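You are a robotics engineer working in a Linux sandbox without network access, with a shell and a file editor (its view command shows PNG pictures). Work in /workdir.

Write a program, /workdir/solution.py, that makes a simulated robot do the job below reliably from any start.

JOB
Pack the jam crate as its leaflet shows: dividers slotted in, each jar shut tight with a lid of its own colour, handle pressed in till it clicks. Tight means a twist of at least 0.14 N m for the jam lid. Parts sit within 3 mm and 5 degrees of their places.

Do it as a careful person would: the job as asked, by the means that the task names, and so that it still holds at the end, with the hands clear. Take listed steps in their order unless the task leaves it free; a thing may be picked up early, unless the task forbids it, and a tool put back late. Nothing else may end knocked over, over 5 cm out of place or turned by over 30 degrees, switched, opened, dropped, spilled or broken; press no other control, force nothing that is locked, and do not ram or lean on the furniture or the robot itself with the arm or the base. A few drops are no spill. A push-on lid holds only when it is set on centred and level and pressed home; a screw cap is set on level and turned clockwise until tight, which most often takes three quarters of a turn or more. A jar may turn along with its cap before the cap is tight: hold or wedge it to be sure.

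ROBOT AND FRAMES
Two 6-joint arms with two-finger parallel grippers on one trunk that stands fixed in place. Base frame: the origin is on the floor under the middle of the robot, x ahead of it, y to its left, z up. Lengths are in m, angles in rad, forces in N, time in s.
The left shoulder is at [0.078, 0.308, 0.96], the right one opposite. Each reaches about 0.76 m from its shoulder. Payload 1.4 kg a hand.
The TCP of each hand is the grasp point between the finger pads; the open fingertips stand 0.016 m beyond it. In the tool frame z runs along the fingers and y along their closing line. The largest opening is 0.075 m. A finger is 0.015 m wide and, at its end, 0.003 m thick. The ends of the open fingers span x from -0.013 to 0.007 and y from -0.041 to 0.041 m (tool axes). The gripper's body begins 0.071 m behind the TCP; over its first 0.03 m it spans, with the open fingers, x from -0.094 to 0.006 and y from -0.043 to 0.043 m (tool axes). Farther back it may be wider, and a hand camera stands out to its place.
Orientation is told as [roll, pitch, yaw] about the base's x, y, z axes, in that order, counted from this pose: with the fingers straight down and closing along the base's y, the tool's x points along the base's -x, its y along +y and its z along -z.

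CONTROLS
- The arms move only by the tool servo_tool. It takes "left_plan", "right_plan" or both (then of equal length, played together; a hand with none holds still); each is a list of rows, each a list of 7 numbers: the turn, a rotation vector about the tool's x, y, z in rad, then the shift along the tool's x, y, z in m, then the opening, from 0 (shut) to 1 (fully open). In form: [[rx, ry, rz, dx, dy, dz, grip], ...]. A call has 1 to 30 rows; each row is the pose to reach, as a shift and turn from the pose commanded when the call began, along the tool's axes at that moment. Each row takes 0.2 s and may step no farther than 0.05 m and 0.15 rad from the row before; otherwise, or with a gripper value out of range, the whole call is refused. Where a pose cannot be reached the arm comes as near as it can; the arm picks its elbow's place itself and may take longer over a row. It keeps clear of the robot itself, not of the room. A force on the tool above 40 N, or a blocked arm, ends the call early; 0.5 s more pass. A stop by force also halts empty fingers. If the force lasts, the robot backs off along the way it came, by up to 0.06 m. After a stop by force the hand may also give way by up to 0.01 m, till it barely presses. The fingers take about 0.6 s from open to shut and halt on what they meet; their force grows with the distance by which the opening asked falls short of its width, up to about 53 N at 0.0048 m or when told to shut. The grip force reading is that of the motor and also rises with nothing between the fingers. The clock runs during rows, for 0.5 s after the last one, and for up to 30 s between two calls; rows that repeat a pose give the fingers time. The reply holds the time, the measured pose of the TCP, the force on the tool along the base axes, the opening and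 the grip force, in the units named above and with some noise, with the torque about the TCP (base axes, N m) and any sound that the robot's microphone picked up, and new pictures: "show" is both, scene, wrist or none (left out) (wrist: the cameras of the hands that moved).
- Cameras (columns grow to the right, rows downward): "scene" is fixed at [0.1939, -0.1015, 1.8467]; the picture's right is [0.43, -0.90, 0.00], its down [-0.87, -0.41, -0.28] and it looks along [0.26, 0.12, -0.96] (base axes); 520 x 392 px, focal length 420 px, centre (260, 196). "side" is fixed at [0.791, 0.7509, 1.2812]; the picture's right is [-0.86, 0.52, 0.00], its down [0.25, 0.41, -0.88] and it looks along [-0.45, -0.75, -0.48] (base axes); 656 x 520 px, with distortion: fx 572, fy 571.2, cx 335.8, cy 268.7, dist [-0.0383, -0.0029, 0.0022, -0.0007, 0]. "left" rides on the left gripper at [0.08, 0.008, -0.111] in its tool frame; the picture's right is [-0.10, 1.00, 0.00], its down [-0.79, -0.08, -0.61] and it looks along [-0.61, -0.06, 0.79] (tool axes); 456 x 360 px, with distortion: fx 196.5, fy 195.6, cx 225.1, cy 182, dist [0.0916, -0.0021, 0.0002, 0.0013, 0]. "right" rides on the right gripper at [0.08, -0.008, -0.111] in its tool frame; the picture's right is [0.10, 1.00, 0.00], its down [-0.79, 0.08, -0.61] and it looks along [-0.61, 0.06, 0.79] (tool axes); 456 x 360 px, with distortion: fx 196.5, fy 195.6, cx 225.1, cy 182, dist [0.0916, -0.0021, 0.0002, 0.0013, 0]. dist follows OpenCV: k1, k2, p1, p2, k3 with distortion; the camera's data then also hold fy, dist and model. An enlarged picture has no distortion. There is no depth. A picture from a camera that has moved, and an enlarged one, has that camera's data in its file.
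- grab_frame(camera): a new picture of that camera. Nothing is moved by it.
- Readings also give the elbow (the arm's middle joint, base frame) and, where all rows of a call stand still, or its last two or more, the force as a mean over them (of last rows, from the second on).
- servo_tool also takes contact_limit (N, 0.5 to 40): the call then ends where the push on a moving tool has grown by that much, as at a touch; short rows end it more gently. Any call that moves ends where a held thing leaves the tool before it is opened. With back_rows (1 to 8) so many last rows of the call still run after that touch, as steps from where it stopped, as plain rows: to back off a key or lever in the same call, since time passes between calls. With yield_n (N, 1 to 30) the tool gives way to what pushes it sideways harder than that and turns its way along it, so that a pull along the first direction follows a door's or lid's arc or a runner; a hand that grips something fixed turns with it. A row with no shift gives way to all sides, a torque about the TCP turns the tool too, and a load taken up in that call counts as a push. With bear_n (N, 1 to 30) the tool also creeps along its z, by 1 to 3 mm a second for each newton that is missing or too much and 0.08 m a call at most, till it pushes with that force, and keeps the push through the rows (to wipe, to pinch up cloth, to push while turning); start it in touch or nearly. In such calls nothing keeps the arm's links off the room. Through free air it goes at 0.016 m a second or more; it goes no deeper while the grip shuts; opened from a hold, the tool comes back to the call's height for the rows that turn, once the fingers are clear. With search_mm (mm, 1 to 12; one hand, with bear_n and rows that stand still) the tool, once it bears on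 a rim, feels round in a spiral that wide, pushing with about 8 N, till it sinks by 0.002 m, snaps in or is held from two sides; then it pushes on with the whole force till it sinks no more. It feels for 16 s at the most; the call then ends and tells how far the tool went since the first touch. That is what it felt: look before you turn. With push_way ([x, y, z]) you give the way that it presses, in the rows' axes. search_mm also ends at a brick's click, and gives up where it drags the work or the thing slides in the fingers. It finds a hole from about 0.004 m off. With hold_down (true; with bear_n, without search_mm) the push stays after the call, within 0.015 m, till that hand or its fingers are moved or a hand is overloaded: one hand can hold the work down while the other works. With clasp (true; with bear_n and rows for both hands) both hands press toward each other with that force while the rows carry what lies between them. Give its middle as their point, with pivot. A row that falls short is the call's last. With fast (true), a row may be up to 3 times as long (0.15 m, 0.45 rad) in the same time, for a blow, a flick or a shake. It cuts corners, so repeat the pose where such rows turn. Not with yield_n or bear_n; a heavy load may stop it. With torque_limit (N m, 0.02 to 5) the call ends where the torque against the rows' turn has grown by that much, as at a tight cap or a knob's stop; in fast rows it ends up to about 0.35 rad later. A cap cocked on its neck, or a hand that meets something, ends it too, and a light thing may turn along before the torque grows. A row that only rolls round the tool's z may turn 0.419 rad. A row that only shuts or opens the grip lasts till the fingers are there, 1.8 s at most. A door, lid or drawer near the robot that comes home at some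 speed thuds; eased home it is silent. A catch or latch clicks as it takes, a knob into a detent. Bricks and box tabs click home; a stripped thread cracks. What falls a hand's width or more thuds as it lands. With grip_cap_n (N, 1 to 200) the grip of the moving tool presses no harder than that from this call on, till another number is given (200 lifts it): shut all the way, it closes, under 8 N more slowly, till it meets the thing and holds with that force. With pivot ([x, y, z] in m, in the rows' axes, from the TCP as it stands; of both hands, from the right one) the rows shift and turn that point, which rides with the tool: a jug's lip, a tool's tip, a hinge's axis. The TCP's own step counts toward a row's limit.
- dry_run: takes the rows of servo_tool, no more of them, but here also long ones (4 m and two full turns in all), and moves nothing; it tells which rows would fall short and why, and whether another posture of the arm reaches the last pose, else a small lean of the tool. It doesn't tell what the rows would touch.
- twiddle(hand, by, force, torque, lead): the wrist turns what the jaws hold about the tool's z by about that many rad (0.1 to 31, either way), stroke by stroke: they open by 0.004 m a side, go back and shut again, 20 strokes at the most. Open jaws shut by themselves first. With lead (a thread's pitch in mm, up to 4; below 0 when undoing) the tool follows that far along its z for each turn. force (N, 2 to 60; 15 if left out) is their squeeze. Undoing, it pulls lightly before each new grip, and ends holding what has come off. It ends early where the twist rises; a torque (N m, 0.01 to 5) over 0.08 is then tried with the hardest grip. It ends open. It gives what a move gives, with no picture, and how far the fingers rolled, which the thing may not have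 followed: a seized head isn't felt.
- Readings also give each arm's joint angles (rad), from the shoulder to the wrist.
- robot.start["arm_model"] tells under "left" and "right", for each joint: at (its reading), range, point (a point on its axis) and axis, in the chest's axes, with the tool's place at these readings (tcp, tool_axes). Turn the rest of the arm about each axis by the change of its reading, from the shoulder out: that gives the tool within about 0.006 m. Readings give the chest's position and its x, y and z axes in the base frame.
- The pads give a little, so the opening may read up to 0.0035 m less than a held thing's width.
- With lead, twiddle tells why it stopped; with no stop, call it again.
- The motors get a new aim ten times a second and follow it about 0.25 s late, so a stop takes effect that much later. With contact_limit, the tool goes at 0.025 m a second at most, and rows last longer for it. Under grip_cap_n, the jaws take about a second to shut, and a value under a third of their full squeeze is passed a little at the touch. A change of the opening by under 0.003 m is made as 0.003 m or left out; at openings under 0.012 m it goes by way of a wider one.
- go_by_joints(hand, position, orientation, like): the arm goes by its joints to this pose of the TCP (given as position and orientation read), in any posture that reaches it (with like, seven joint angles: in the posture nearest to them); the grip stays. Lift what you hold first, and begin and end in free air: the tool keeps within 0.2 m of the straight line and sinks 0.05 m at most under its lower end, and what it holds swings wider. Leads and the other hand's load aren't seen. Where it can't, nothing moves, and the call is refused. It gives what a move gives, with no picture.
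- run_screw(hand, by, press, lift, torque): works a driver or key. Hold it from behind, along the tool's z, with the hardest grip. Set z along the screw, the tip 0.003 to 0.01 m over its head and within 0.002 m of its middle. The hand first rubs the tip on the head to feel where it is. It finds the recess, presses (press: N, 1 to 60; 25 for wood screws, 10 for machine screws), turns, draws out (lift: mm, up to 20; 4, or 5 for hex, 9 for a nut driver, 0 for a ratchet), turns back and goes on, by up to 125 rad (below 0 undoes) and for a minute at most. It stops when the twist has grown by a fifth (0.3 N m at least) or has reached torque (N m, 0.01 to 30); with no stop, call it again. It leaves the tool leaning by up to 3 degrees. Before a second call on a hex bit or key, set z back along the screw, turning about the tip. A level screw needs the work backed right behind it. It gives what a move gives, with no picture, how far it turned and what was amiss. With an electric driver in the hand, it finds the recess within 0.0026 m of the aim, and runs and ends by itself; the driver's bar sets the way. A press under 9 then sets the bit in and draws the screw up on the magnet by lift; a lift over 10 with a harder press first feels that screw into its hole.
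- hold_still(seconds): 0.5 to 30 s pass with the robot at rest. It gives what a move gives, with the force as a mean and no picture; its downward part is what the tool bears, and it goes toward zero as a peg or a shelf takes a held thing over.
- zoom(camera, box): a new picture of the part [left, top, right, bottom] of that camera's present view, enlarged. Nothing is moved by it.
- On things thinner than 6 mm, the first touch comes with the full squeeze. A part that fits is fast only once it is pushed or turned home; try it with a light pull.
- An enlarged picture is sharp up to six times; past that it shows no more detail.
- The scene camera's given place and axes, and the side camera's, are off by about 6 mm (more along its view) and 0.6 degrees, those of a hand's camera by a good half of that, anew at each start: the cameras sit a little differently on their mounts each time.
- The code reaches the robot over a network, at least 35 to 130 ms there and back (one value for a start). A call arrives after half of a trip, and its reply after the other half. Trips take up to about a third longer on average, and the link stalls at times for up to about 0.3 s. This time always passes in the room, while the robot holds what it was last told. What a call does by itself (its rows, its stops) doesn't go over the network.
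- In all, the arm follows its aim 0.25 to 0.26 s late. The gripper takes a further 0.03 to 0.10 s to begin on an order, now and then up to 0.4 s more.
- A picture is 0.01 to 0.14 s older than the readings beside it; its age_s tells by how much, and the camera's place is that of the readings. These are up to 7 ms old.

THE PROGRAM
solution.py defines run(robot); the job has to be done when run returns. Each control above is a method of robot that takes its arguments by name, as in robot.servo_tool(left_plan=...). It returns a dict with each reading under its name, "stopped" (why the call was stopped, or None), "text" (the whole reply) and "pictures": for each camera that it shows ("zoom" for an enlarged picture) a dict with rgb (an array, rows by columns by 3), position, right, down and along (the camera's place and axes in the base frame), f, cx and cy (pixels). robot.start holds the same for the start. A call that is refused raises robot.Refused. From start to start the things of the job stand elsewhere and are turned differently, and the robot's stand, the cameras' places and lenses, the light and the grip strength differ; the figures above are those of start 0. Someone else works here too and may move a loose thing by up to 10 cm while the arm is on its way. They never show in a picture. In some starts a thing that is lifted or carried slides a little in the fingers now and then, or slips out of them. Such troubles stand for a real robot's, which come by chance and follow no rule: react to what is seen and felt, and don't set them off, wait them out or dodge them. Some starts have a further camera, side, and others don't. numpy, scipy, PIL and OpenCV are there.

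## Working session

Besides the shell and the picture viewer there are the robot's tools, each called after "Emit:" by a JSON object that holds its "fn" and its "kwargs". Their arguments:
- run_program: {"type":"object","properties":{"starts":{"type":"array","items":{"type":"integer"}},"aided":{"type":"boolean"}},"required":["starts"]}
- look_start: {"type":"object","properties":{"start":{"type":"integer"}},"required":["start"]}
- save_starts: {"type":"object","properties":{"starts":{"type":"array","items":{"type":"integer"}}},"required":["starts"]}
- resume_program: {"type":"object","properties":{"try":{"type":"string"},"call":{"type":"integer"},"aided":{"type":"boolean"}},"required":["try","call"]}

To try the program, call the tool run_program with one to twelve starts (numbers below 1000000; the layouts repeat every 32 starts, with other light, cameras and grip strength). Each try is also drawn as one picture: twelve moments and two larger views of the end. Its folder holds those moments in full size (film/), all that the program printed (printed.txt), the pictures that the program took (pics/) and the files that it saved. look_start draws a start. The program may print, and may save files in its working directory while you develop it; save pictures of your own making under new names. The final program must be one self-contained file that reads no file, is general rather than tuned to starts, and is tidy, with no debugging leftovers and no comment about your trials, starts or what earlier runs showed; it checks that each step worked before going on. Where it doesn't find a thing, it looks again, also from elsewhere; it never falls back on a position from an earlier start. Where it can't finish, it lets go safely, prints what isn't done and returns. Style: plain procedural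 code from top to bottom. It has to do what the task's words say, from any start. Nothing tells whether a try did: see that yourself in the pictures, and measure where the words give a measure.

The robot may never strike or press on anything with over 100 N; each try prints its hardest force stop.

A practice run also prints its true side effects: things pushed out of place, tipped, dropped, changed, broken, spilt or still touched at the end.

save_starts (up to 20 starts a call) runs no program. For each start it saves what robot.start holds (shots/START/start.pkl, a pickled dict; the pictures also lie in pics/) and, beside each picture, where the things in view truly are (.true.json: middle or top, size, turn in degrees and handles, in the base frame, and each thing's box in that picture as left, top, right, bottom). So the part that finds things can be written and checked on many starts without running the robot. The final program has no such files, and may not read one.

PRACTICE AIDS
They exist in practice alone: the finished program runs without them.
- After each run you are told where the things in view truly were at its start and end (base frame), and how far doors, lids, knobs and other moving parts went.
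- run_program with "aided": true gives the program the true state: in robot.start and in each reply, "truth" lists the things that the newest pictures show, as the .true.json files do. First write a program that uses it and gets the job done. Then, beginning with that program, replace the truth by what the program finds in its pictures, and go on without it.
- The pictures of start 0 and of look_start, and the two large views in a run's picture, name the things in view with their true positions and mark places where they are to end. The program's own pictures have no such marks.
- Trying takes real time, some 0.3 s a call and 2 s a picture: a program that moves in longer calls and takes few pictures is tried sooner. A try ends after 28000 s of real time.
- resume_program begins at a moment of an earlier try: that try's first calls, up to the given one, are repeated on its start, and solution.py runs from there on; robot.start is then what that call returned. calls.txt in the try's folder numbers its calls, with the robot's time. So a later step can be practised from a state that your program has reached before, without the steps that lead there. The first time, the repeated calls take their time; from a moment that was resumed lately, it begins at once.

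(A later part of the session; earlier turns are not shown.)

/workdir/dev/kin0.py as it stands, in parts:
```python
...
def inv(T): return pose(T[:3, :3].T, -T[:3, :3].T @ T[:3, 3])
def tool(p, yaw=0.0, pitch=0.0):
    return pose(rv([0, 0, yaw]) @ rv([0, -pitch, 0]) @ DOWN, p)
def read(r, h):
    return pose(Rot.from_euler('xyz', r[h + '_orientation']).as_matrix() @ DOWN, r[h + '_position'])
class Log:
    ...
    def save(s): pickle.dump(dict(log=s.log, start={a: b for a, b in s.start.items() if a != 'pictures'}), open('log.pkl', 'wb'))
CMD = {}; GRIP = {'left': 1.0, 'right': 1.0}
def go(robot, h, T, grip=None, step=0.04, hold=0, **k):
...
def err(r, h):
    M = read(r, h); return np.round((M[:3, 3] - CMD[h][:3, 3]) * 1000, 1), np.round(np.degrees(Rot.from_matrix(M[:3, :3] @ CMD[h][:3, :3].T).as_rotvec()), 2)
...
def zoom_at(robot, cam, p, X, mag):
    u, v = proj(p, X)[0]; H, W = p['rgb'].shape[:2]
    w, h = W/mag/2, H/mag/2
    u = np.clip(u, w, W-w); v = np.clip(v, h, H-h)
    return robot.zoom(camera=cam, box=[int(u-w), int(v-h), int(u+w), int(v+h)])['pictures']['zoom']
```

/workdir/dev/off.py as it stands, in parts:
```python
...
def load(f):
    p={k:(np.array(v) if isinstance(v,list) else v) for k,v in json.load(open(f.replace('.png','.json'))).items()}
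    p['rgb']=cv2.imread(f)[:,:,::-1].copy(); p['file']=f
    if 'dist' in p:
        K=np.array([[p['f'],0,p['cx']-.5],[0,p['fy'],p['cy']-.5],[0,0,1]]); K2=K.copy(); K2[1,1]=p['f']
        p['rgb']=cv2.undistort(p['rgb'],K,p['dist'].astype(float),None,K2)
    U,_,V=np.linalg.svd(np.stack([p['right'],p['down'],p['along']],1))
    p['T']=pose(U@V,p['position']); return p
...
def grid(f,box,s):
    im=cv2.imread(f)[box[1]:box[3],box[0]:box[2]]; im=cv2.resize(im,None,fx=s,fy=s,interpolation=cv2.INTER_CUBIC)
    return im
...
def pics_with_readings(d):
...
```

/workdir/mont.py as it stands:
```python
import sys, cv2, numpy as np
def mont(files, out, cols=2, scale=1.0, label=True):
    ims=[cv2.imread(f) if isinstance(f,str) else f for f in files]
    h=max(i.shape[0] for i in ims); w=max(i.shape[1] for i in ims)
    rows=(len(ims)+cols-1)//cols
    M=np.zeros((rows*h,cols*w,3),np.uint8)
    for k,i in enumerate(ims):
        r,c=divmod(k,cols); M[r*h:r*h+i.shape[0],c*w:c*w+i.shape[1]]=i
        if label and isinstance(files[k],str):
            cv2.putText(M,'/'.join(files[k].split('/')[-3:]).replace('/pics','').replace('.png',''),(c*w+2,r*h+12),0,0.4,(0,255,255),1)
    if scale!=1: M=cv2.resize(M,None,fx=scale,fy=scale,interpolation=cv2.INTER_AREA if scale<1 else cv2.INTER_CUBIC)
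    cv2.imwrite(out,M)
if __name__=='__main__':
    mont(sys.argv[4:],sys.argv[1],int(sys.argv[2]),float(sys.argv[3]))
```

View /workdir/v/a.png

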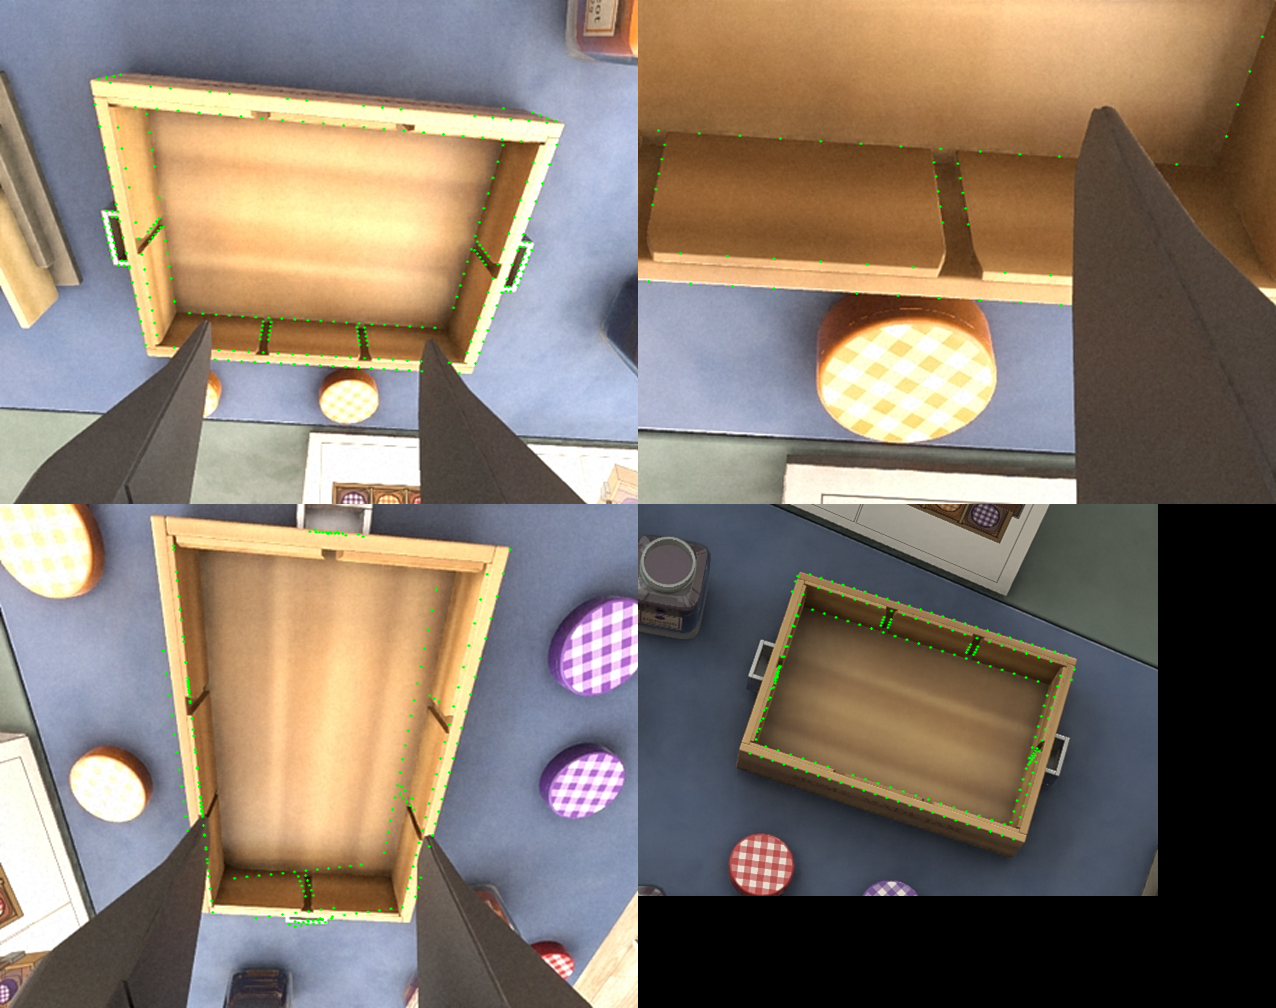

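```bash
cd /workdir
cat > t3.py <<'EOF'
from dev.off import *
P='runs/004_start4/pics/'
mont([grid(P+'059_zoom.png',(130,90,380,320),2.6),grid(P+'064_zoom.png',(130,90,380,320),2.6)],'v/a.png',2)
mont(['runs/002_start0/pics/011_zoom.png','runs/002_start0/pics/008_zoom.png'],'v/b.png',2)
EOF
python3 t3.py
```

```text
(no output)
```

View /workdir/v/a.png

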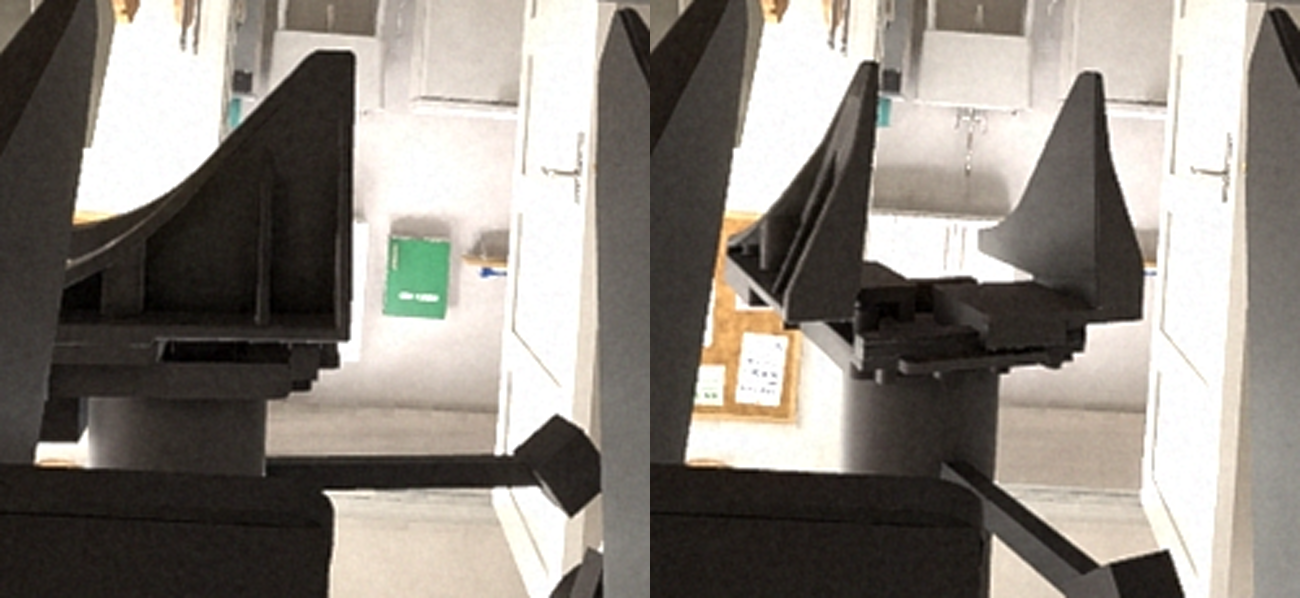

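View /workdir/v/b.png

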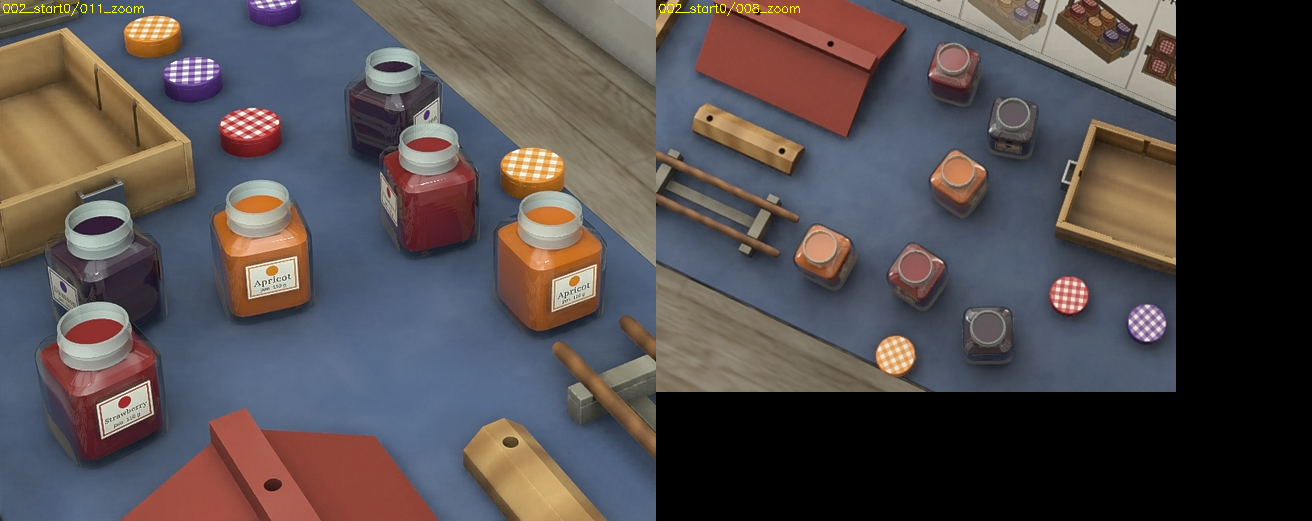

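```bash
cd /workdir
cat > dev/e3.py <<'EOF'
def run(robot):
    robot = Log(robot)
    for h in ('left', 'right'): CMD[h] = read(robot.start, h)
    go(robot, 'left', tool([0.22, 0.5, 0.96], 0.7))
    go(robot, 'right', tool([0.2, -0.55, 0.96], -0.9))
    p = robot.grab_frame(camera='scene')['pictures']['scene']
    tr = robot.start['truth']
    T = {t['name']: np.array(t['centre']) for t in tr}
    c = T['jam crate']; d = T['long divider']
    robot.tag = 'scene'
    for X, m in [(c + [-0.03, 0, 0], 1.4), (c + [-0.03, 0.22, 0], 2.6), (c + [-0.03, 0, 0], 2.6), (c + [-0.03, -0.22, 0], 2.6), (d + [0, 0, 0.04], 4), (c + [0.3, 0.14, 0.1], 4)]:
        zoom_at(robot, 'scene', p, X, m)
    def view(h, p, dyaw, pitch, tag, mags=(1.5,), X=None):
        robot.tag = tag
        base = np.array([0.06, 0.3 if h == 'left' else -0.3])
        v = np.array(p[:2]) - base; dist = np.linalg.norm(v)
        pitch = max(pitch, (dist - 0.46) * 4.5)
        if pitch > 0.75: return
        if pitch > 0.3: dyaw = np.clip(dyaw, -0.4, 0.4)
        r = go(robot, h, tool(p, np.arctan2(v[1], v[0]) + dyaw, pitch))
        if r['stopped'] or np.abs(err(r, h)[0]).max() > 6: print(tag, r['stopped'], err(r, h))
        for m in mags:
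            w, hh = 228 / m, 180 / m; v0 = max(hh, 140)
            robot.zoom(camera=h, box=[int(225 - w), int(v0 - hh), int(225 + w), int(v0 + hh)] if m > 1 else [0, 0, 456, 360])
    for h in ('right', 'left'):
        robot.tag = 'fingers'
        for g in (0.4, 1.0):
            go(robot, h, CMD[h], grip=g); robot.zoom(camera=h, box=[100, 110, 350, 290])
        s = 1 if h == 'left' else -1
        for off, dyaw, pitch in [((-0.02, 0.03 * s, 0.14), 0, 0.0), ((-0.02, 0.03 * s, 0.11), 0, 0.45), ((-0.04, 0.04 * s, 0.12), 1.2, 0.0), ((-0.04, 0.04 * s, 0.12), -1.2, 0.0)]:
            view(h, c + off, dyaw, pitch, 'crate', (1.3,))
        for t in tr:
            X = np.array(t['centre'])
            if 'jar' in t['name'] and h == 'left':
                view(h, X + [0, 0, 0.085], 0, 0.0, 'jar', (2.4,))
            if 'lid' in t['name'] and (X[1] > 0) == (h == 'left'):
                view(h, X + [0, 0, 0.10], 0, 0.0, 'lid', (2.0,))
        if h == 'right':
            go(robot, h, tool([0.35, -0.2, 0.96], 0, 0.2))
            view(h, d + [-0.03, 0.04, 0.17], 0, 0.0, 'rack', (1.0, 1.5))
            view(h, d + [-0.05, 0.04, 0.17], -1.0, 0.0, 'rack', (1.5,))
            go(robot, h, tool([0.2, -0.55, 0.96], -0.9))
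    robot.save()
EOF
cat dev/kin0.py dev/e3.py > solution.py
```

```text
(no output)
```

Emit:
{"fn": "run_program", "kwargs": {"starts": [1,5,6,7,10,15], "aided": true}}

```text
start 1: the program ran to its end; ended at 62 s after 64 calls; force stops 0; side effects: none; picture: runs/005_start1/film.png
truly, at the start (base frame, m): jam crate middle [0.515, -0.08, 0.76], turned -90.0 degrees; short divider middle [0.531, -0.238, 0.763], turned 2.0 degrees; short divider middle [0.533, -0.278, 0.763], turned 2.0 degrees; long divider middle [0.534, -0.318, 0.763], turned 2.0 degrees; strawberry jam jar middle [0.394, 0.095, 0.773], turned -115.0 degrees; strawberry jam jar middle [0.566, 0.087, 0.773], turned 149.0 degrees; apricot jam jar middle [0.477, 0.072, 0.773], turned -93.0 degrees; apricot jam jar middle [0.313, 0.102, 0.773], turned -167.0 degrees; damson jam jar middle [0.368, 0.21, 0.773], turned -16.0 degrees; damson jam jar middle [0.55, 0.193, 0.773], turned -13.0 degrees; jam lid middle [0.392, -0.096, 0.747], turned -126.0 degrees; jam lid middle [0.33, -0.349, 0.747], turned 0.0 degrees; jam lid middle [0.342, -0.001, 0.747], turned 46.0 degrees; jam lid middle [0.408, -0.172, 0.747], turned 89.0 degrees; jam lid middle [0.354, -0.276, 0.747], turned -22.0 degrees; jam lid middle [0.616, -0.174, 0.747], turned -165.0 degrees
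truly, at the end (base frame, m): jam crate middle [0.515, -0.08, 0.76], turned -90.0 degrees; short divider middle [0.531, -0.238, 0.763], turned 2.0 degrees; short divider middle [0.533, -0.278, 0.763], turned 2.0 degrees; long divider middle [0.534, -0.318, 0.763], turned 2.0 degrees; strawberry jam jar middle [0.394, 0.095, 0.773], turned -115.0 degrees; strawberry jam jar middle [0.566, 0.087, 0.773], turned 149.0 degrees; apricot jam jar middle [0.477, 0.072, 0.773], turned -93.0 degrees; apricot jam jar middle [0.313, 0.102, 0.773], turned -167.0 degrees; damson jam jar middle [0.368, 0.21, 0.773], turned -16.0 degrees; damson jam jar middle [0.55, 0.193, 0.773], turned -13.0 degrees; jam lid middle [0.392, -0.096, 0.747], turned -126.0 degrees; jam lid middle [0.33, -0.349, 0.747], turned 0.0 degrees; jam lid middle [0.342, -0.001, 0.747], turned 46.0 degrees; jam lid middle [0.408, -0.172, 0.747], turned 89.0 degrees; jam lid middle [0.354, -0.276, 0.747], turned -22.0 degrees; jam lid middle [0.616, -0.174, 0.747], turned -165.0 degrees
crate None (array([10. ,  6.6, -0.6]), array([ 1.79, -3.4 , -0.25]))
rack None (array([-10.3,   4.9,  -2.4]), array([ 0.01, -0.21,  0.3 ]))
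crate None (array([-1.5,  1.4, -6.2]), array([0.54, 0.67, 0.43]))

start 5: the program ran to its end; ended at 68 s after 64 calls; force stops 0; side effects: none; picture: runs/005_start5/film.png
truly, at the start (base frame, m): jam crate middle [0.505, -0.038, 0.76], turned -93.0 degrees; short divider middle [0.522, -0.185, 0.763], turned -2.0 degrees; short divider middle [0.52, -0.225, 0.763], turned -2.0 degrees; long divider middle [0.519, -0.265, 0.763], turned -2.0 degrees; strawberry jam jar middle [0.458, 0.121, 0.773], turned -118.0 degrees; strawberry jam jar middle [0.517, 0.21, 0.773], turned 74.0 degrees; apricot jam jar middle [0.373, 0.141, 0.773], turned 84.0 degrees; apricot jam jar middle [0.415, 0.246, 0.773], turned -152.0 degrees; damson jam jar middle [0.611, 0.121, 0.773], turned 176.0 degrees; damson jam jar middle [0.602, 0.216, 0.773], turned 0.0 degrees; jam lid middle [0.366, -0.057, 0.747], turned 96.0 degrees; jam lid middle [0.329, -0.323, 0.747], turned -121.0 degrees; jam lid middle [0.614, -0.109, 0.747], turned 77.0 degrees; jam lid middle [0.345, -0.14, 0.747], turned -43.0 degrees; jam lid middle [0.366, -0.228, 0.747], turned -38.0 degrees; jam lid middle [0.361, 0.018, 0.747], turned -71.0 degrees
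truly, at the end (base frame, m): jam crate middle [0.511, -0.026, 0.76], turned -87.0 degrees; short divider middle [0.762, -0.104, 0.763], turned -41.0 degrees; short divider middle [0.736, -0.135, 0.763], turned -41.0 degrees; long divider middle [0.711, -0.164, 0.763], turned -41.0 degrees; strawberry jam jar middle [0.458, 0.121, 0.773], turned -118.0 degrees; strawberry jam jar middle [0.517, 0.21, 0.773], turned 74.0 degrees; apricot jam jar middle [0.373, 0.141, 0.773], turned 84.0 degrees; apricot jam jar middle [0.415, 0.246, 0.773], turned -152.0 degrees; damson jam jar middle [0.611, 0.121, 0.773], turned 176.0 degrees; damson jam jar middle [0.602, 0.216, 0.773], turned 0.0 degrees; jam lid middle [0.366, -0.057, 0.747], turned 96.0 degrees; jam lid middle [0.329, -0.323, 0.747], turned -121.0 degrees; jam lid middle [0.642, -0.068, 0.747], turned 157.0 degrees; jam lid middle [0.345, -0.14, 0.747], turned -43.0 degrees; jam lid middle [0.366, -0.228, 0.747], turned -38.0 degrees; jam lid middle [0.361, 0.018, 0.747], turned -71.0 degrees
crate None (array([-0.5, -2.5, -7.2]), array([-0.18,  0.55, -0.16]))
lid None (array([ 6.2, -1.1,  0.5]), array([ 0.16, -0.04, -0.03]))

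start 6: the program ran to its end; ended at 63 s after 62 calls; force stops 0; side effects: none; picture: runs/005_start6/film.png
truly, at the start (base frame, m): jam crate middle [0.469, -0.043, 0.76], turned -90.0 degrees; short divider middle [0.473, -0.198, 0.763], turned 0.0 degrees; short divider middle [0.473, -0.238, 0.763], turned 0.0 degrees; long divider middle [0.474, -0.278, 0.763], turned 0.0 degrees; strawberry jam jar middle [0.344, 0.111, 0.773], turned 77.0 degrees; strawberry jam jar middle [0.444, 0.247, 0.773], turned -82.0 degrees; apricot jam jar middle [0.347, -0.041, 0.773], turned 152.0 degrees; apricot jam jar middle [0.342, 0.274, 0.773], turned -74.0 degrees; damson jam jar middle [0.451, 0.115, 0.773], turned 84.0 degrees; damson jam jar middle [0.583, -0.09, 0.773], turned -176.0 degrees; jam lid middle [0.529, 0.147, 0.747], turned 176.0 degrees; jam lid middle [0.325, -0.163, 0.747], turned 169.0 degrees; jam lid middle [0.263, 0.088, 0.747], turned -114.0 degrees; jam lid middle [0.26, -0.008, 0.747], turned 4.0 degrees; jam lid middle [0.291, -0.233, 0.747], turned -36.0 degrees; jam lid middle [0.348, 0.2, 0.747], turned -174.0 degrees
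truly, at the end (base frame, m): jam crate middle [0.469, -0.043, 0.76], turned -90.0 degrees; short divider middle [0.473, -0.198, 0.763], turned 0.0 degrees; short divider middle [0.473, -0.238, 0.763], turned 0.0 degrees; long divider middle [0.474, -0.278, 0.763], turned 0.0 degrees; strawberry jam jar middle [0.344, 0.111, 0.773], turned 77.0 degrees; strawberry jam jar middle [0.444, 0.247, 0.773], turned -82.0 degrees; apricot jam jar middle [0.347, -0.041, 0.773], turned 152.0 degrees; apricot jam jar middle [0.342, 0.274, 0.773], turned -74.0 degrees; damson jam jar middle [0.451, 0.115, 0.773], turned 84.0 degrees; damson jam jar middle [0.583, -0.09, 0.773], turned -176.0 degrees; jam lid middle [0.529, 0.147, 0.747], turned 176.0 degrees; jam lid middle [0.325, -0.163, 0.747], turned 169.0 degrees; jam lid middle [0.263, 0.088, 0.747], turned -114.0 degrees; jam lid middle [0.26, -0.008, 0.747], turned 4.0 degrees; jam lid middle [0.291, -0.233, 0.747], turned -36.0 degrees; jam lid middle [0.348, 0.2, 0.747], turned -174.0 degrees
crate None (array([ 1.4,  1.5, -7.4]), array([0.36, 0.45, 0.03]))

start 7: the program ran to its end; ended at 67 s after 64 calls; force stops 0; side effects: none; picture: runs/005_start7/film.png
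truly, at the start (base frame, m): jam crate middle [0.479, -0.01, 0.76], turned 8.0 degrees; short divider middle [0.482, -0.136, 0.763], turned 3.0 degrees; short divider middle [0.484, -0.176, 0.763], turned 3.0 degrees; long divider middle [0.486, -0.216, 0.763], turned 3.0 degrees; strawberry jam jar middle [0.294, 0.281, 0.773], turned -33.0 degrees; strawberry jam jar middle [0.544, 0.304, 0.773], turned -96.0 degrees; apricot jam jar middle [0.405, 0.207, 0.773], turned 66.0 degrees; apricot jam jar middle [0.36, 0.118, 0.773], turned 96.0 degrees; damson jam jar middle [0.556, 0.159, 0.773], turned -81.0 degrees; damson jam jar middle [0.438, 0.301, 0.773], turned -15.0 degrees; jam lid middle [0.55, 0.225, 0.747], turned -180.0 degrees; jam lid middle [0.298, -0.252, 0.747], turned -88.0 degrees; jam lid middle [0.476, 0.111, 0.747], turned 150.0 degrees; jam lid middle [0.297, -0.078, 0.747], turned -23.0 degrees; jam lid middle [0.305, -0.158, 0.747], turned -22.0 degrees; jam lid middle [0.297, 0.031, 0.747], turned -172.0 degrees
truly, at the end (base frame, m): jam crate middle [0.479, -0.01, 0.76], turned 8.0 degrees; short divider middle [0.482, -0.136, 0.763], turned 3.0 degrees; short divider middle [0.484, -0.176, 0.763], turned 3.0 degrees; long divider middle [0.486, -0.216, 0.763], turned 3.0 degrees; strawberry jam jar middle [0.294, 0.281, 0.773], turned -33.0 degrees; strawberry jam jar middle [0.544, 0.304, 0.773], turned -96.0 degrees; apricot jam jar middle [0.405, 0.207, 0.773], turned 66.0 degrees; apricot jam jar middle [0.36, 0.118, 0.773], turned 96.0 degrees; damson jam jar middle [0.556, 0.159, 0.773], turned -81.0 degrees; damson jam jar middle [0.438, 0.301, 0.773], turned -15.0 degrees; jam lid middle [0.55, 0.225, 0.747], turned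 -180.0 degrees; jam lid middle [0.298, -0.252, 0.747], turned -88.0 degrees; jam lid middle [0.476, 0.111, 0.747], turned 150.0 degrees; jam lid middle [0.297, -0.078, 0.747], turned -23.0 degrees; jam lid middle [0.305, -0.158, 0.747], turned -22.0 degrees; jam lid middle [0.297, 0.031, 0.747], turned -172.0 degrees
crate None (array([12.4,  5.4,  0.7]), array([ 2.12, -3.06, -0.36]))

start 10: the program ran to its end; ended at 64 s after 64 calls; force stops 0; side effects: none; picture: runs/005_start10/film.png
truly, at the start (base frame, m): jam crate middle [0.502, -0.085, 0.76], turned -94.0 degrees; short divider middle [0.474, -0.24, 0.763], turned 5.0 degrees; short divider middle [0.477, -0.28, 0.763], turned 5.0 degrees; long divider middle [0.481, -0.32, 0.763], turned 5.0 degrees; strawberry jam jar middle [0.343, 0.065, 0.773], turned 92.0 degrees; strawberry jam jar middle [0.505, 0.231, 0.773], turned 85.0 degrees; apricot jam jar middle [0.427, 0.077, 0.773], turned 94.0 degrees; apricot jam jar middle [0.277, 0.205, 0.773], turned 147.0 degrees; damson jam jar middle [0.545, 0.14, 0.773], turned 6.0 degrees; damson jam jar middle [0.423, 0.155, 0.773], turned -77.0 degrees; jam lid middle [0.288, -0.094, 0.747], turned -10.0 degrees; jam lid middle [0.289, -0.356, 0.747], turned 117.0 degrees; jam lid middle [0.266, 0.015, 0.747], turned -130.0 degrees; jam lid middle [0.379, -0.155, 0.747], turned -20.0 degrees; jam lid middle [0.294, -0.281, 0.747], turned 23.0 degrees; jam lid middle [0.362, -0.039, 0.747], turned -90.0 degrees
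truly, at the end (base frame, m): jam crate middle [0.502, -0.085, 0.76], turned -94.0 degrees; short divider middle [0.474, -0.24, 0.763], turned 5.0 degrees; short divider middle [0.477, -0.28, 0.763], turned 5.0 degrees; long divider middle [0.481, -0.32, 0.763], turned 5.0 degrees; strawberry jam jar middle [0.343, 0.065, 0.773], turned 92.0 degrees; strawberry jam jar middle [0.505, 0.231, 0.773], turned 85.0 degrees; apricot jam jar middle [0.427, 0.077, 0.773], turned 94.0 degrees; apricot jam jar middle [0.277, 0.205, 0.773], turned 147.0 degrees; damson jam jar middle [0.545, 0.14, 0.773], turned 6.0 degrees; damson jam jar middle [0.423, 0.155, 0.773], turned -77.0 degrees; jam lid middle [0.288, -0.094, 0.747], turned -10.0 degrees; jam lid middle [0.289, -0.356, 0.747], turned 117.0 degrees; jam lid middle [0.266, 0.015, 0.747], turned -130.0 degrees; jam lid middle [0.379, -0.155, 0.747], turned -20.0 degrees; jam lid middle [0.294, -0.281, 0.747], turned 23.0 degrees; jam lid middle [0.362, -0.039, 0.747], turned -90.0 degrees
crate None (array([13. ,  1. ,  2.2]), array([ 2.34, -4.77, -1.25]))
crate None (array([-5.2, -6.5,  1. ]), array([ 0.69, -0.1 , -1.47]))
crate None (array([-6.5, -5.9, -2.5]), array([-0.2 ,  0.37, -0.78]))
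lid None (array([-9.1, -4.9,  0.6]), array([-0.24, -0.47, -0.98]))
lid None (array([-5. , -6.8, -0.4]), array([ 0.25, -0.58, -1.53]))
lid None (array([-7.6, -5.4, -0.9]), array([-0.29,  0.09, -0.75]))
rack None (array([-7.5, -6.1,  1.6]), array([-0.26, -0.58, -1.15]))
rack None (array([-9.3, -5.6, -1.2]), array([-0.14,  0.39, -0.51]))

start 15: the program ran to its end; ended at 61 s after 64 calls; force stops 0; side effects: none; picture: runs/005_start15/film.png
truly, at the start (base frame, m): jam crate middle [0.531, -0.106, 0.76], turned -92.0 degrees; short divider middle [0.519, -0.263, 0.763], turned 8.0 degrees; short divider middle [0.525, -0.302, 0.763], turned 8.0 degrees; long divider middle [0.531, -0.342, 0.763], turned 8.0 degrees; strawberry jam jar middle [0.4, 0.019, 0.773], turned -128.0 degrees; strawberry jam jar middle [0.588, 0.141, 0.773], turned 48.0 degrees; apricot jam jar middle [0.401, 0.13, 0.773], turned -156.0 degrees; apricot jam jar middle [0.322, 0.115, 0.773], turned -165.0 degrees; damson jam jar middle [0.584, 0.061, 0.773], turned 93.0 degrees; damson jam jar middle [0.495, 0.142, 0.773], turned 135.0 degrees; jam lid middle [0.367, -0.253, 0.747], turned 157.0 degrees; jam lid middle [0.347, -0.431, 0.747], turned -2.0 degrees; jam lid middle [0.391, -0.17, 0.747], turned -68.0 degrees; jam lid middle [0.374, -0.09, 0.747], turned 137.0 degrees; jam lid middle [0.348, -0.332, 0.747], turned 0.0 degrees; jam lid middle [0.474, 0.063, 0.747], turned 97.0 degrees
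truly, at the end (base frame, m): jam crate middle [0.531, -0.106, 0.76], turned -92.0 degrees; short divider middle [0.519, -0.263, 0.763], turned 8.0 degrees; short divider middle [0.525, -0.302, 0.763], turned 8.0 degrees; long divider middle [0.531, -0.342, 0.763], turned 8.0 degrees; strawberry jam jar middle [0.4, 0.019, 0.773], turned -128.0 degrees; strawberry jam jar middle [0.588, 0.141, 0.773], turned 48.0 degrees; apricot jam jar middle [0.401, 0.13, 0.773], turned -156.0 degrees; apricot jam jar middle [0.322, 0.115, 0.773], turned -165.0 degrees; damson jam jar middle [0.584, 0.061, 0.773], turned 93.0 degrees; damson jam jar middle [0.495, 0.142, 0.773], turned 135.0 degrees; jam lid middle [0.367, -0.253, 0.747], turned 157.0 degrees; jam lid middle [0.347, -0.431, 0.747], turned -2.0 degrees; jam lid middle [0.391, -0.17, 0.747], turned -68.0 degrees; jam lid middle [0.374, -0.09, 0.747], turned 137.0 degrees; jam lid middle [0.348, -0.332, 0.747], turned 0.0 degrees; jam lid middle [0.474, 0.063, 0.747], turned 97.0 degrees
crate None (array([-7.2, -2.2, -6.5]), array([-0.63,  2.06, -0.09]))
rack None (array([-7.3,  3.5,  4.4]), array([-0.29, -1.09,  0.09]))
rack None (array([-8. ,  5.4, -2.1]), array([-0.07, -0.32,  0.44]))
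```

```bash
cd /workdir; ls runs; cat > t3.py <<'EOF'
from dev.off import *
fs=[]
for d in sorted(glob.glob('runs/*'))[-6:]:
    P=pics_with_readings(d)
    fs+=[[e['file'] for e in P if e['tag']==t][i] for t,i in (('fingers',1),('jar',0),('lid',0),('rack',0))]
mont(fs,'v/a.png',4,0.7)
EOF
python3 t3.py
```

```text
002_start0
003_start4
004_start4
005_start1
005_start10
005_start15
005_start5
005_start6
005_start7
```

View /workdir/v/a.png

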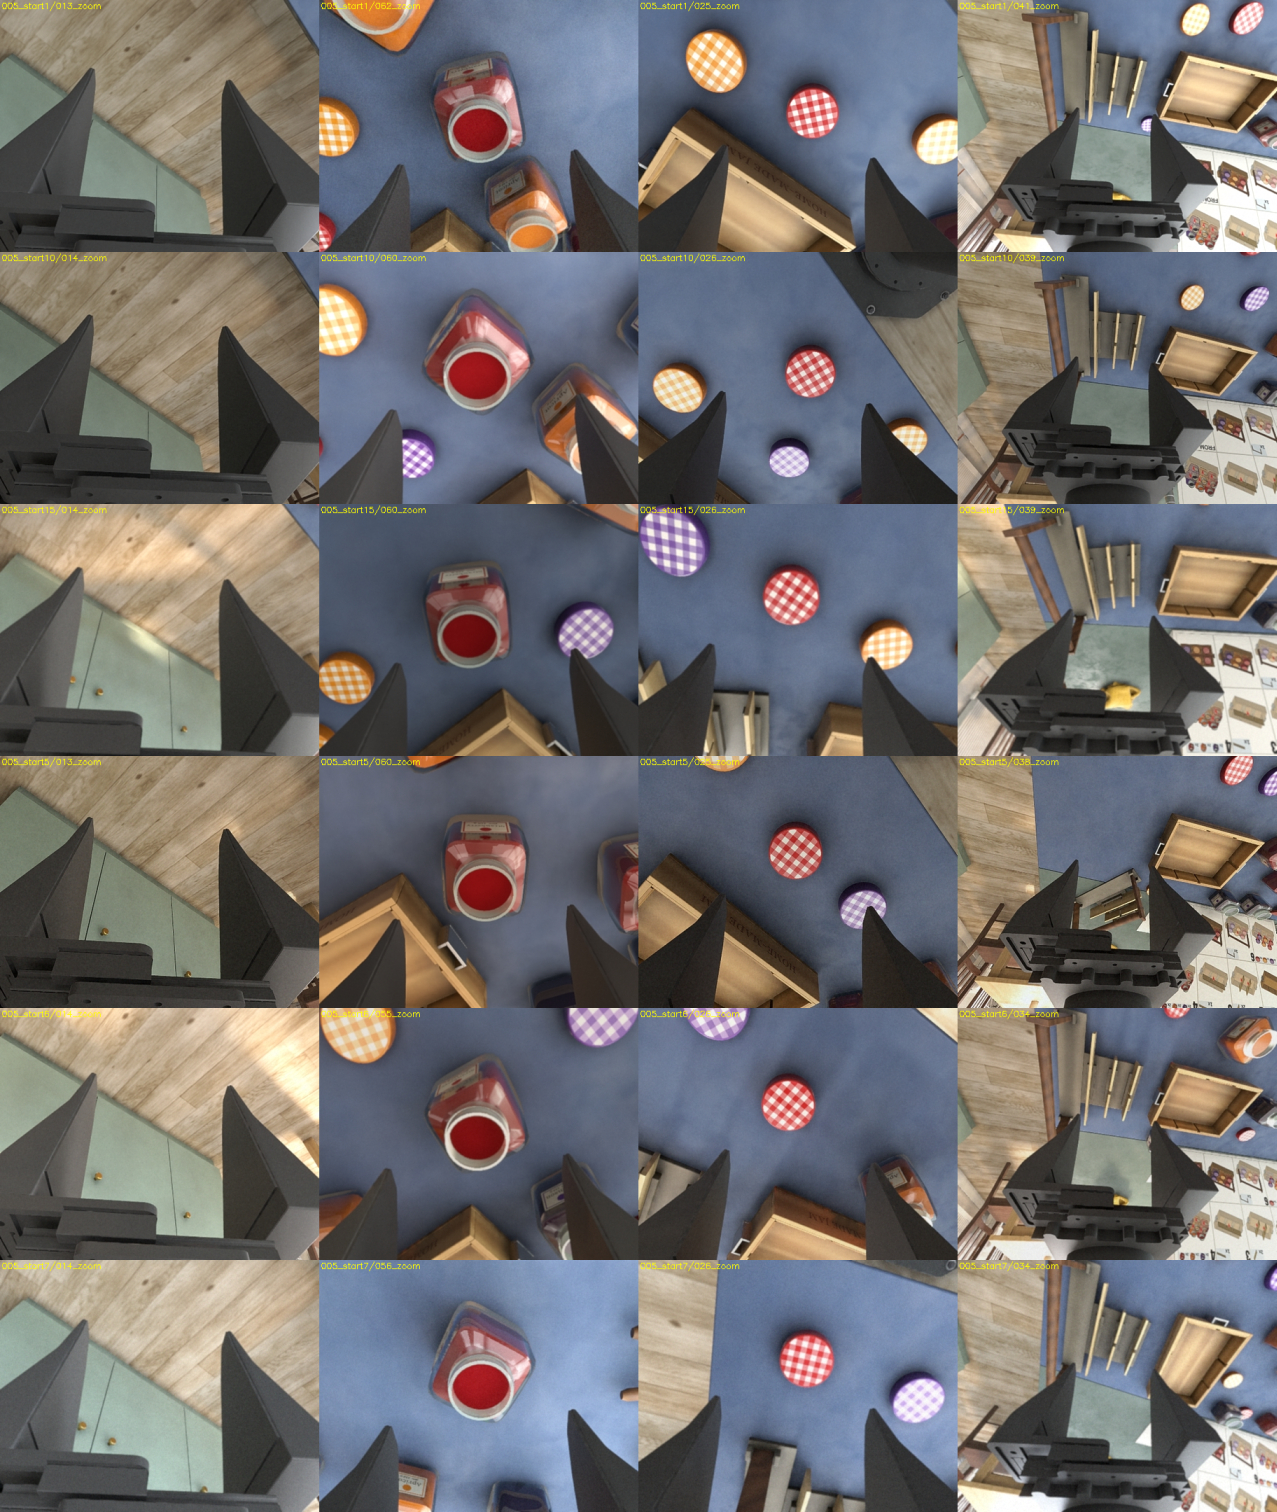

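```bash
cd /workdir
cat > t3.py <<'EOF'
from dev.off import *
P=pics_with_readings('runs/005_start7')
F=[e for e in P if e['tag']=='fingers']
for e in F: p=load(e['file']); print(e['file'],p['f'],p['cx'],p['cy'],e['read'][e['cam']+'_grip_width'], (inv(read(e['read'],e['cam']))@p['T'])[:3].ravel())
ims=[]
for e in F[:2]:
    im=cv2.imread(e['file']); im=(255*(im/255.)**0.6).astype(np.uint8)[40:340]; ims.append(cv2.resize(im,None,fx=2.5,fy=2.5,interpolation=cv2.INTER_CUBIC))
mont(ims,'v/a.png',1)
EOF
python3 t3.py
```

```text
runs/005_start7/pics/012_zoom.png 371.0 228.6 147.5 0.0304 [ 0.0977 -0.7872 -0.6089  0.0793  0.9952  0.0762  0.0611 -0.0079 -0.0017 -0.6119  0.7909 -0.1108]
runs/005_start7/pics/014_zoom.png 371.0 228.6 147.5 0.0751 [ 0.0993 -0.7878 -0.6078  0.0792  0.9951  0.0786  0.0607 -0.0078 -0.0001 -0.6109  0.7917 -0.1109]
runs/005_start7/pics/041_zoom.png 371.0 228.6 147.5 0.0304 [-0.0966 -0.7861 -0.6104  0.0803  0.9953 -0.0764 -0.0591  0.008  -0.0002 -0.6133  0.7899 -0.111 ]
runs/005_start7/pics/044_zoom.png 371.0 228.6 147.5 0.0745 [-0.0963 -0.7869 -0.6095  0.0801  0.9954 -0.0772 -0.0575  0.0078 -0.0018 -0.6122  0.7907 -0.1112]
```

View /workdir/v/a.png

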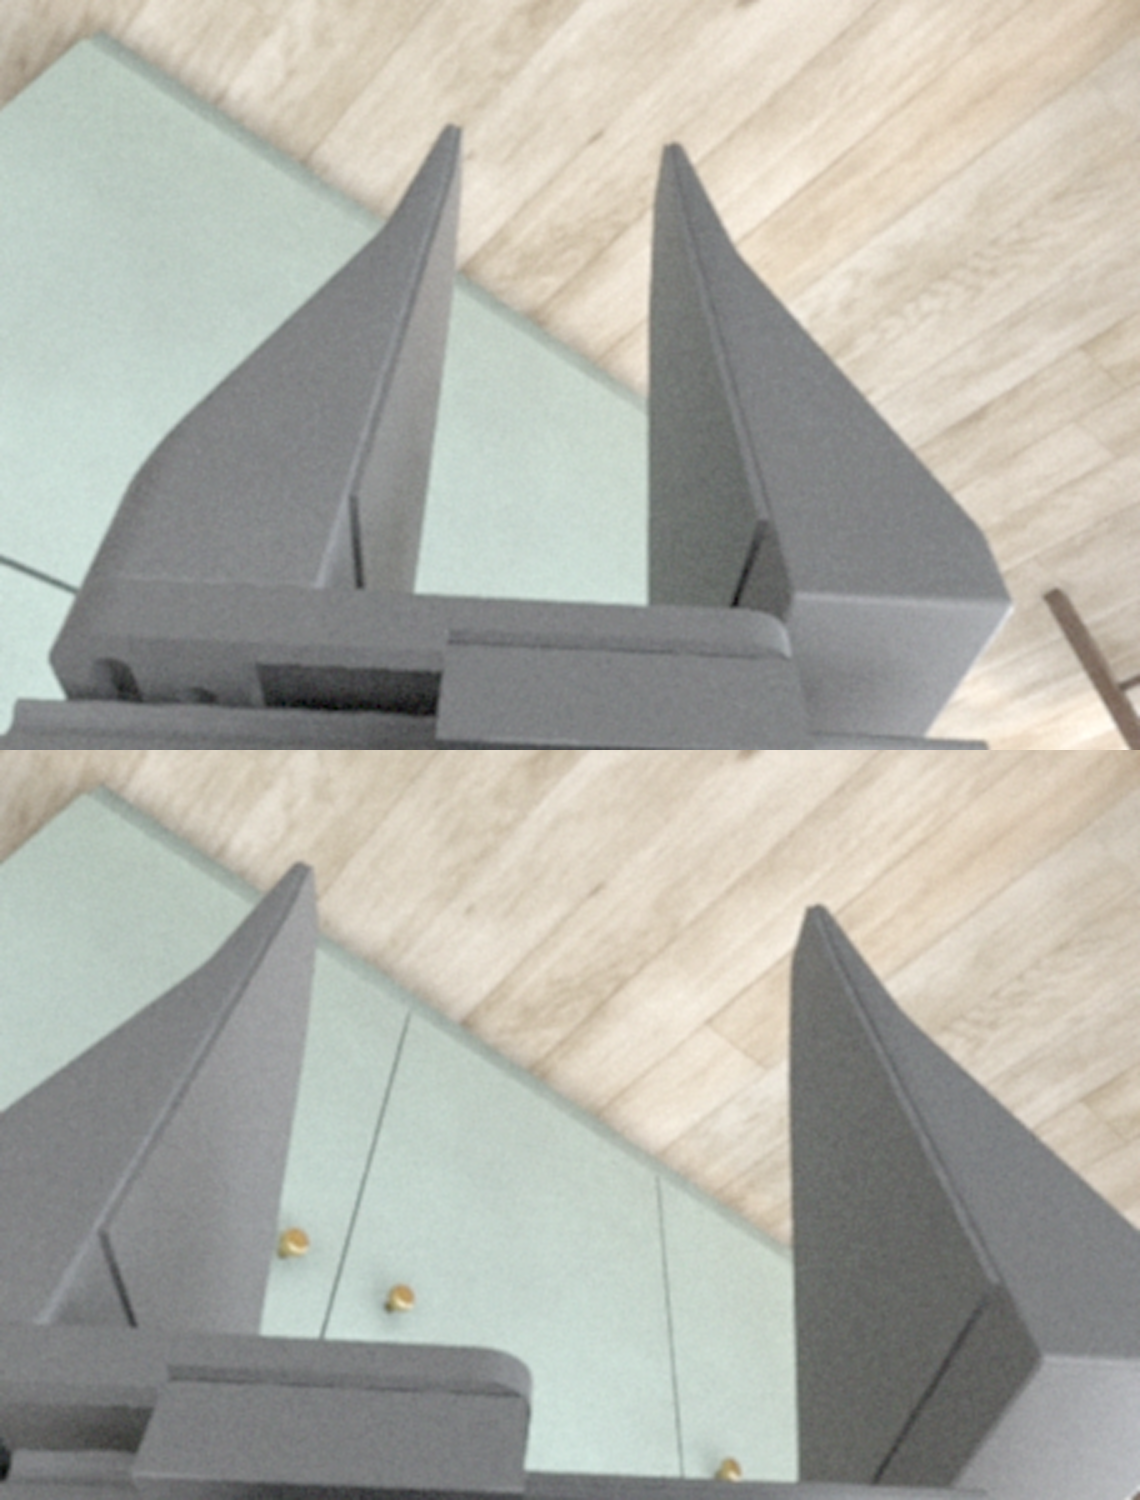

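```bash
cd /workdir; cat > t3.py <<'EOF'
from dev.off import *
P='runs/004_start4/pics/'
def J(d,i): return [e['file'] for e in pics_with_readings(d) if e['tag']=='jar'][i]
b=(130,40,330,260)
mont([grid(P+'048_zoom.png',(155,30,355,250),2.2),grid('runs/002_start0/pics/011_zoom.png',(480,170,620,340),2.8),grid(J('runs/005_start10',4),b,2.2),grid(J('runs/005_start15',4),b,2.2),grid(J('runs/005_start7',3),b,2.2),grid(J('runs/005_start1',5),b,2.2)],'v/a.png',3)
EOF
python3 t3.py
```

```text
(no output)
```

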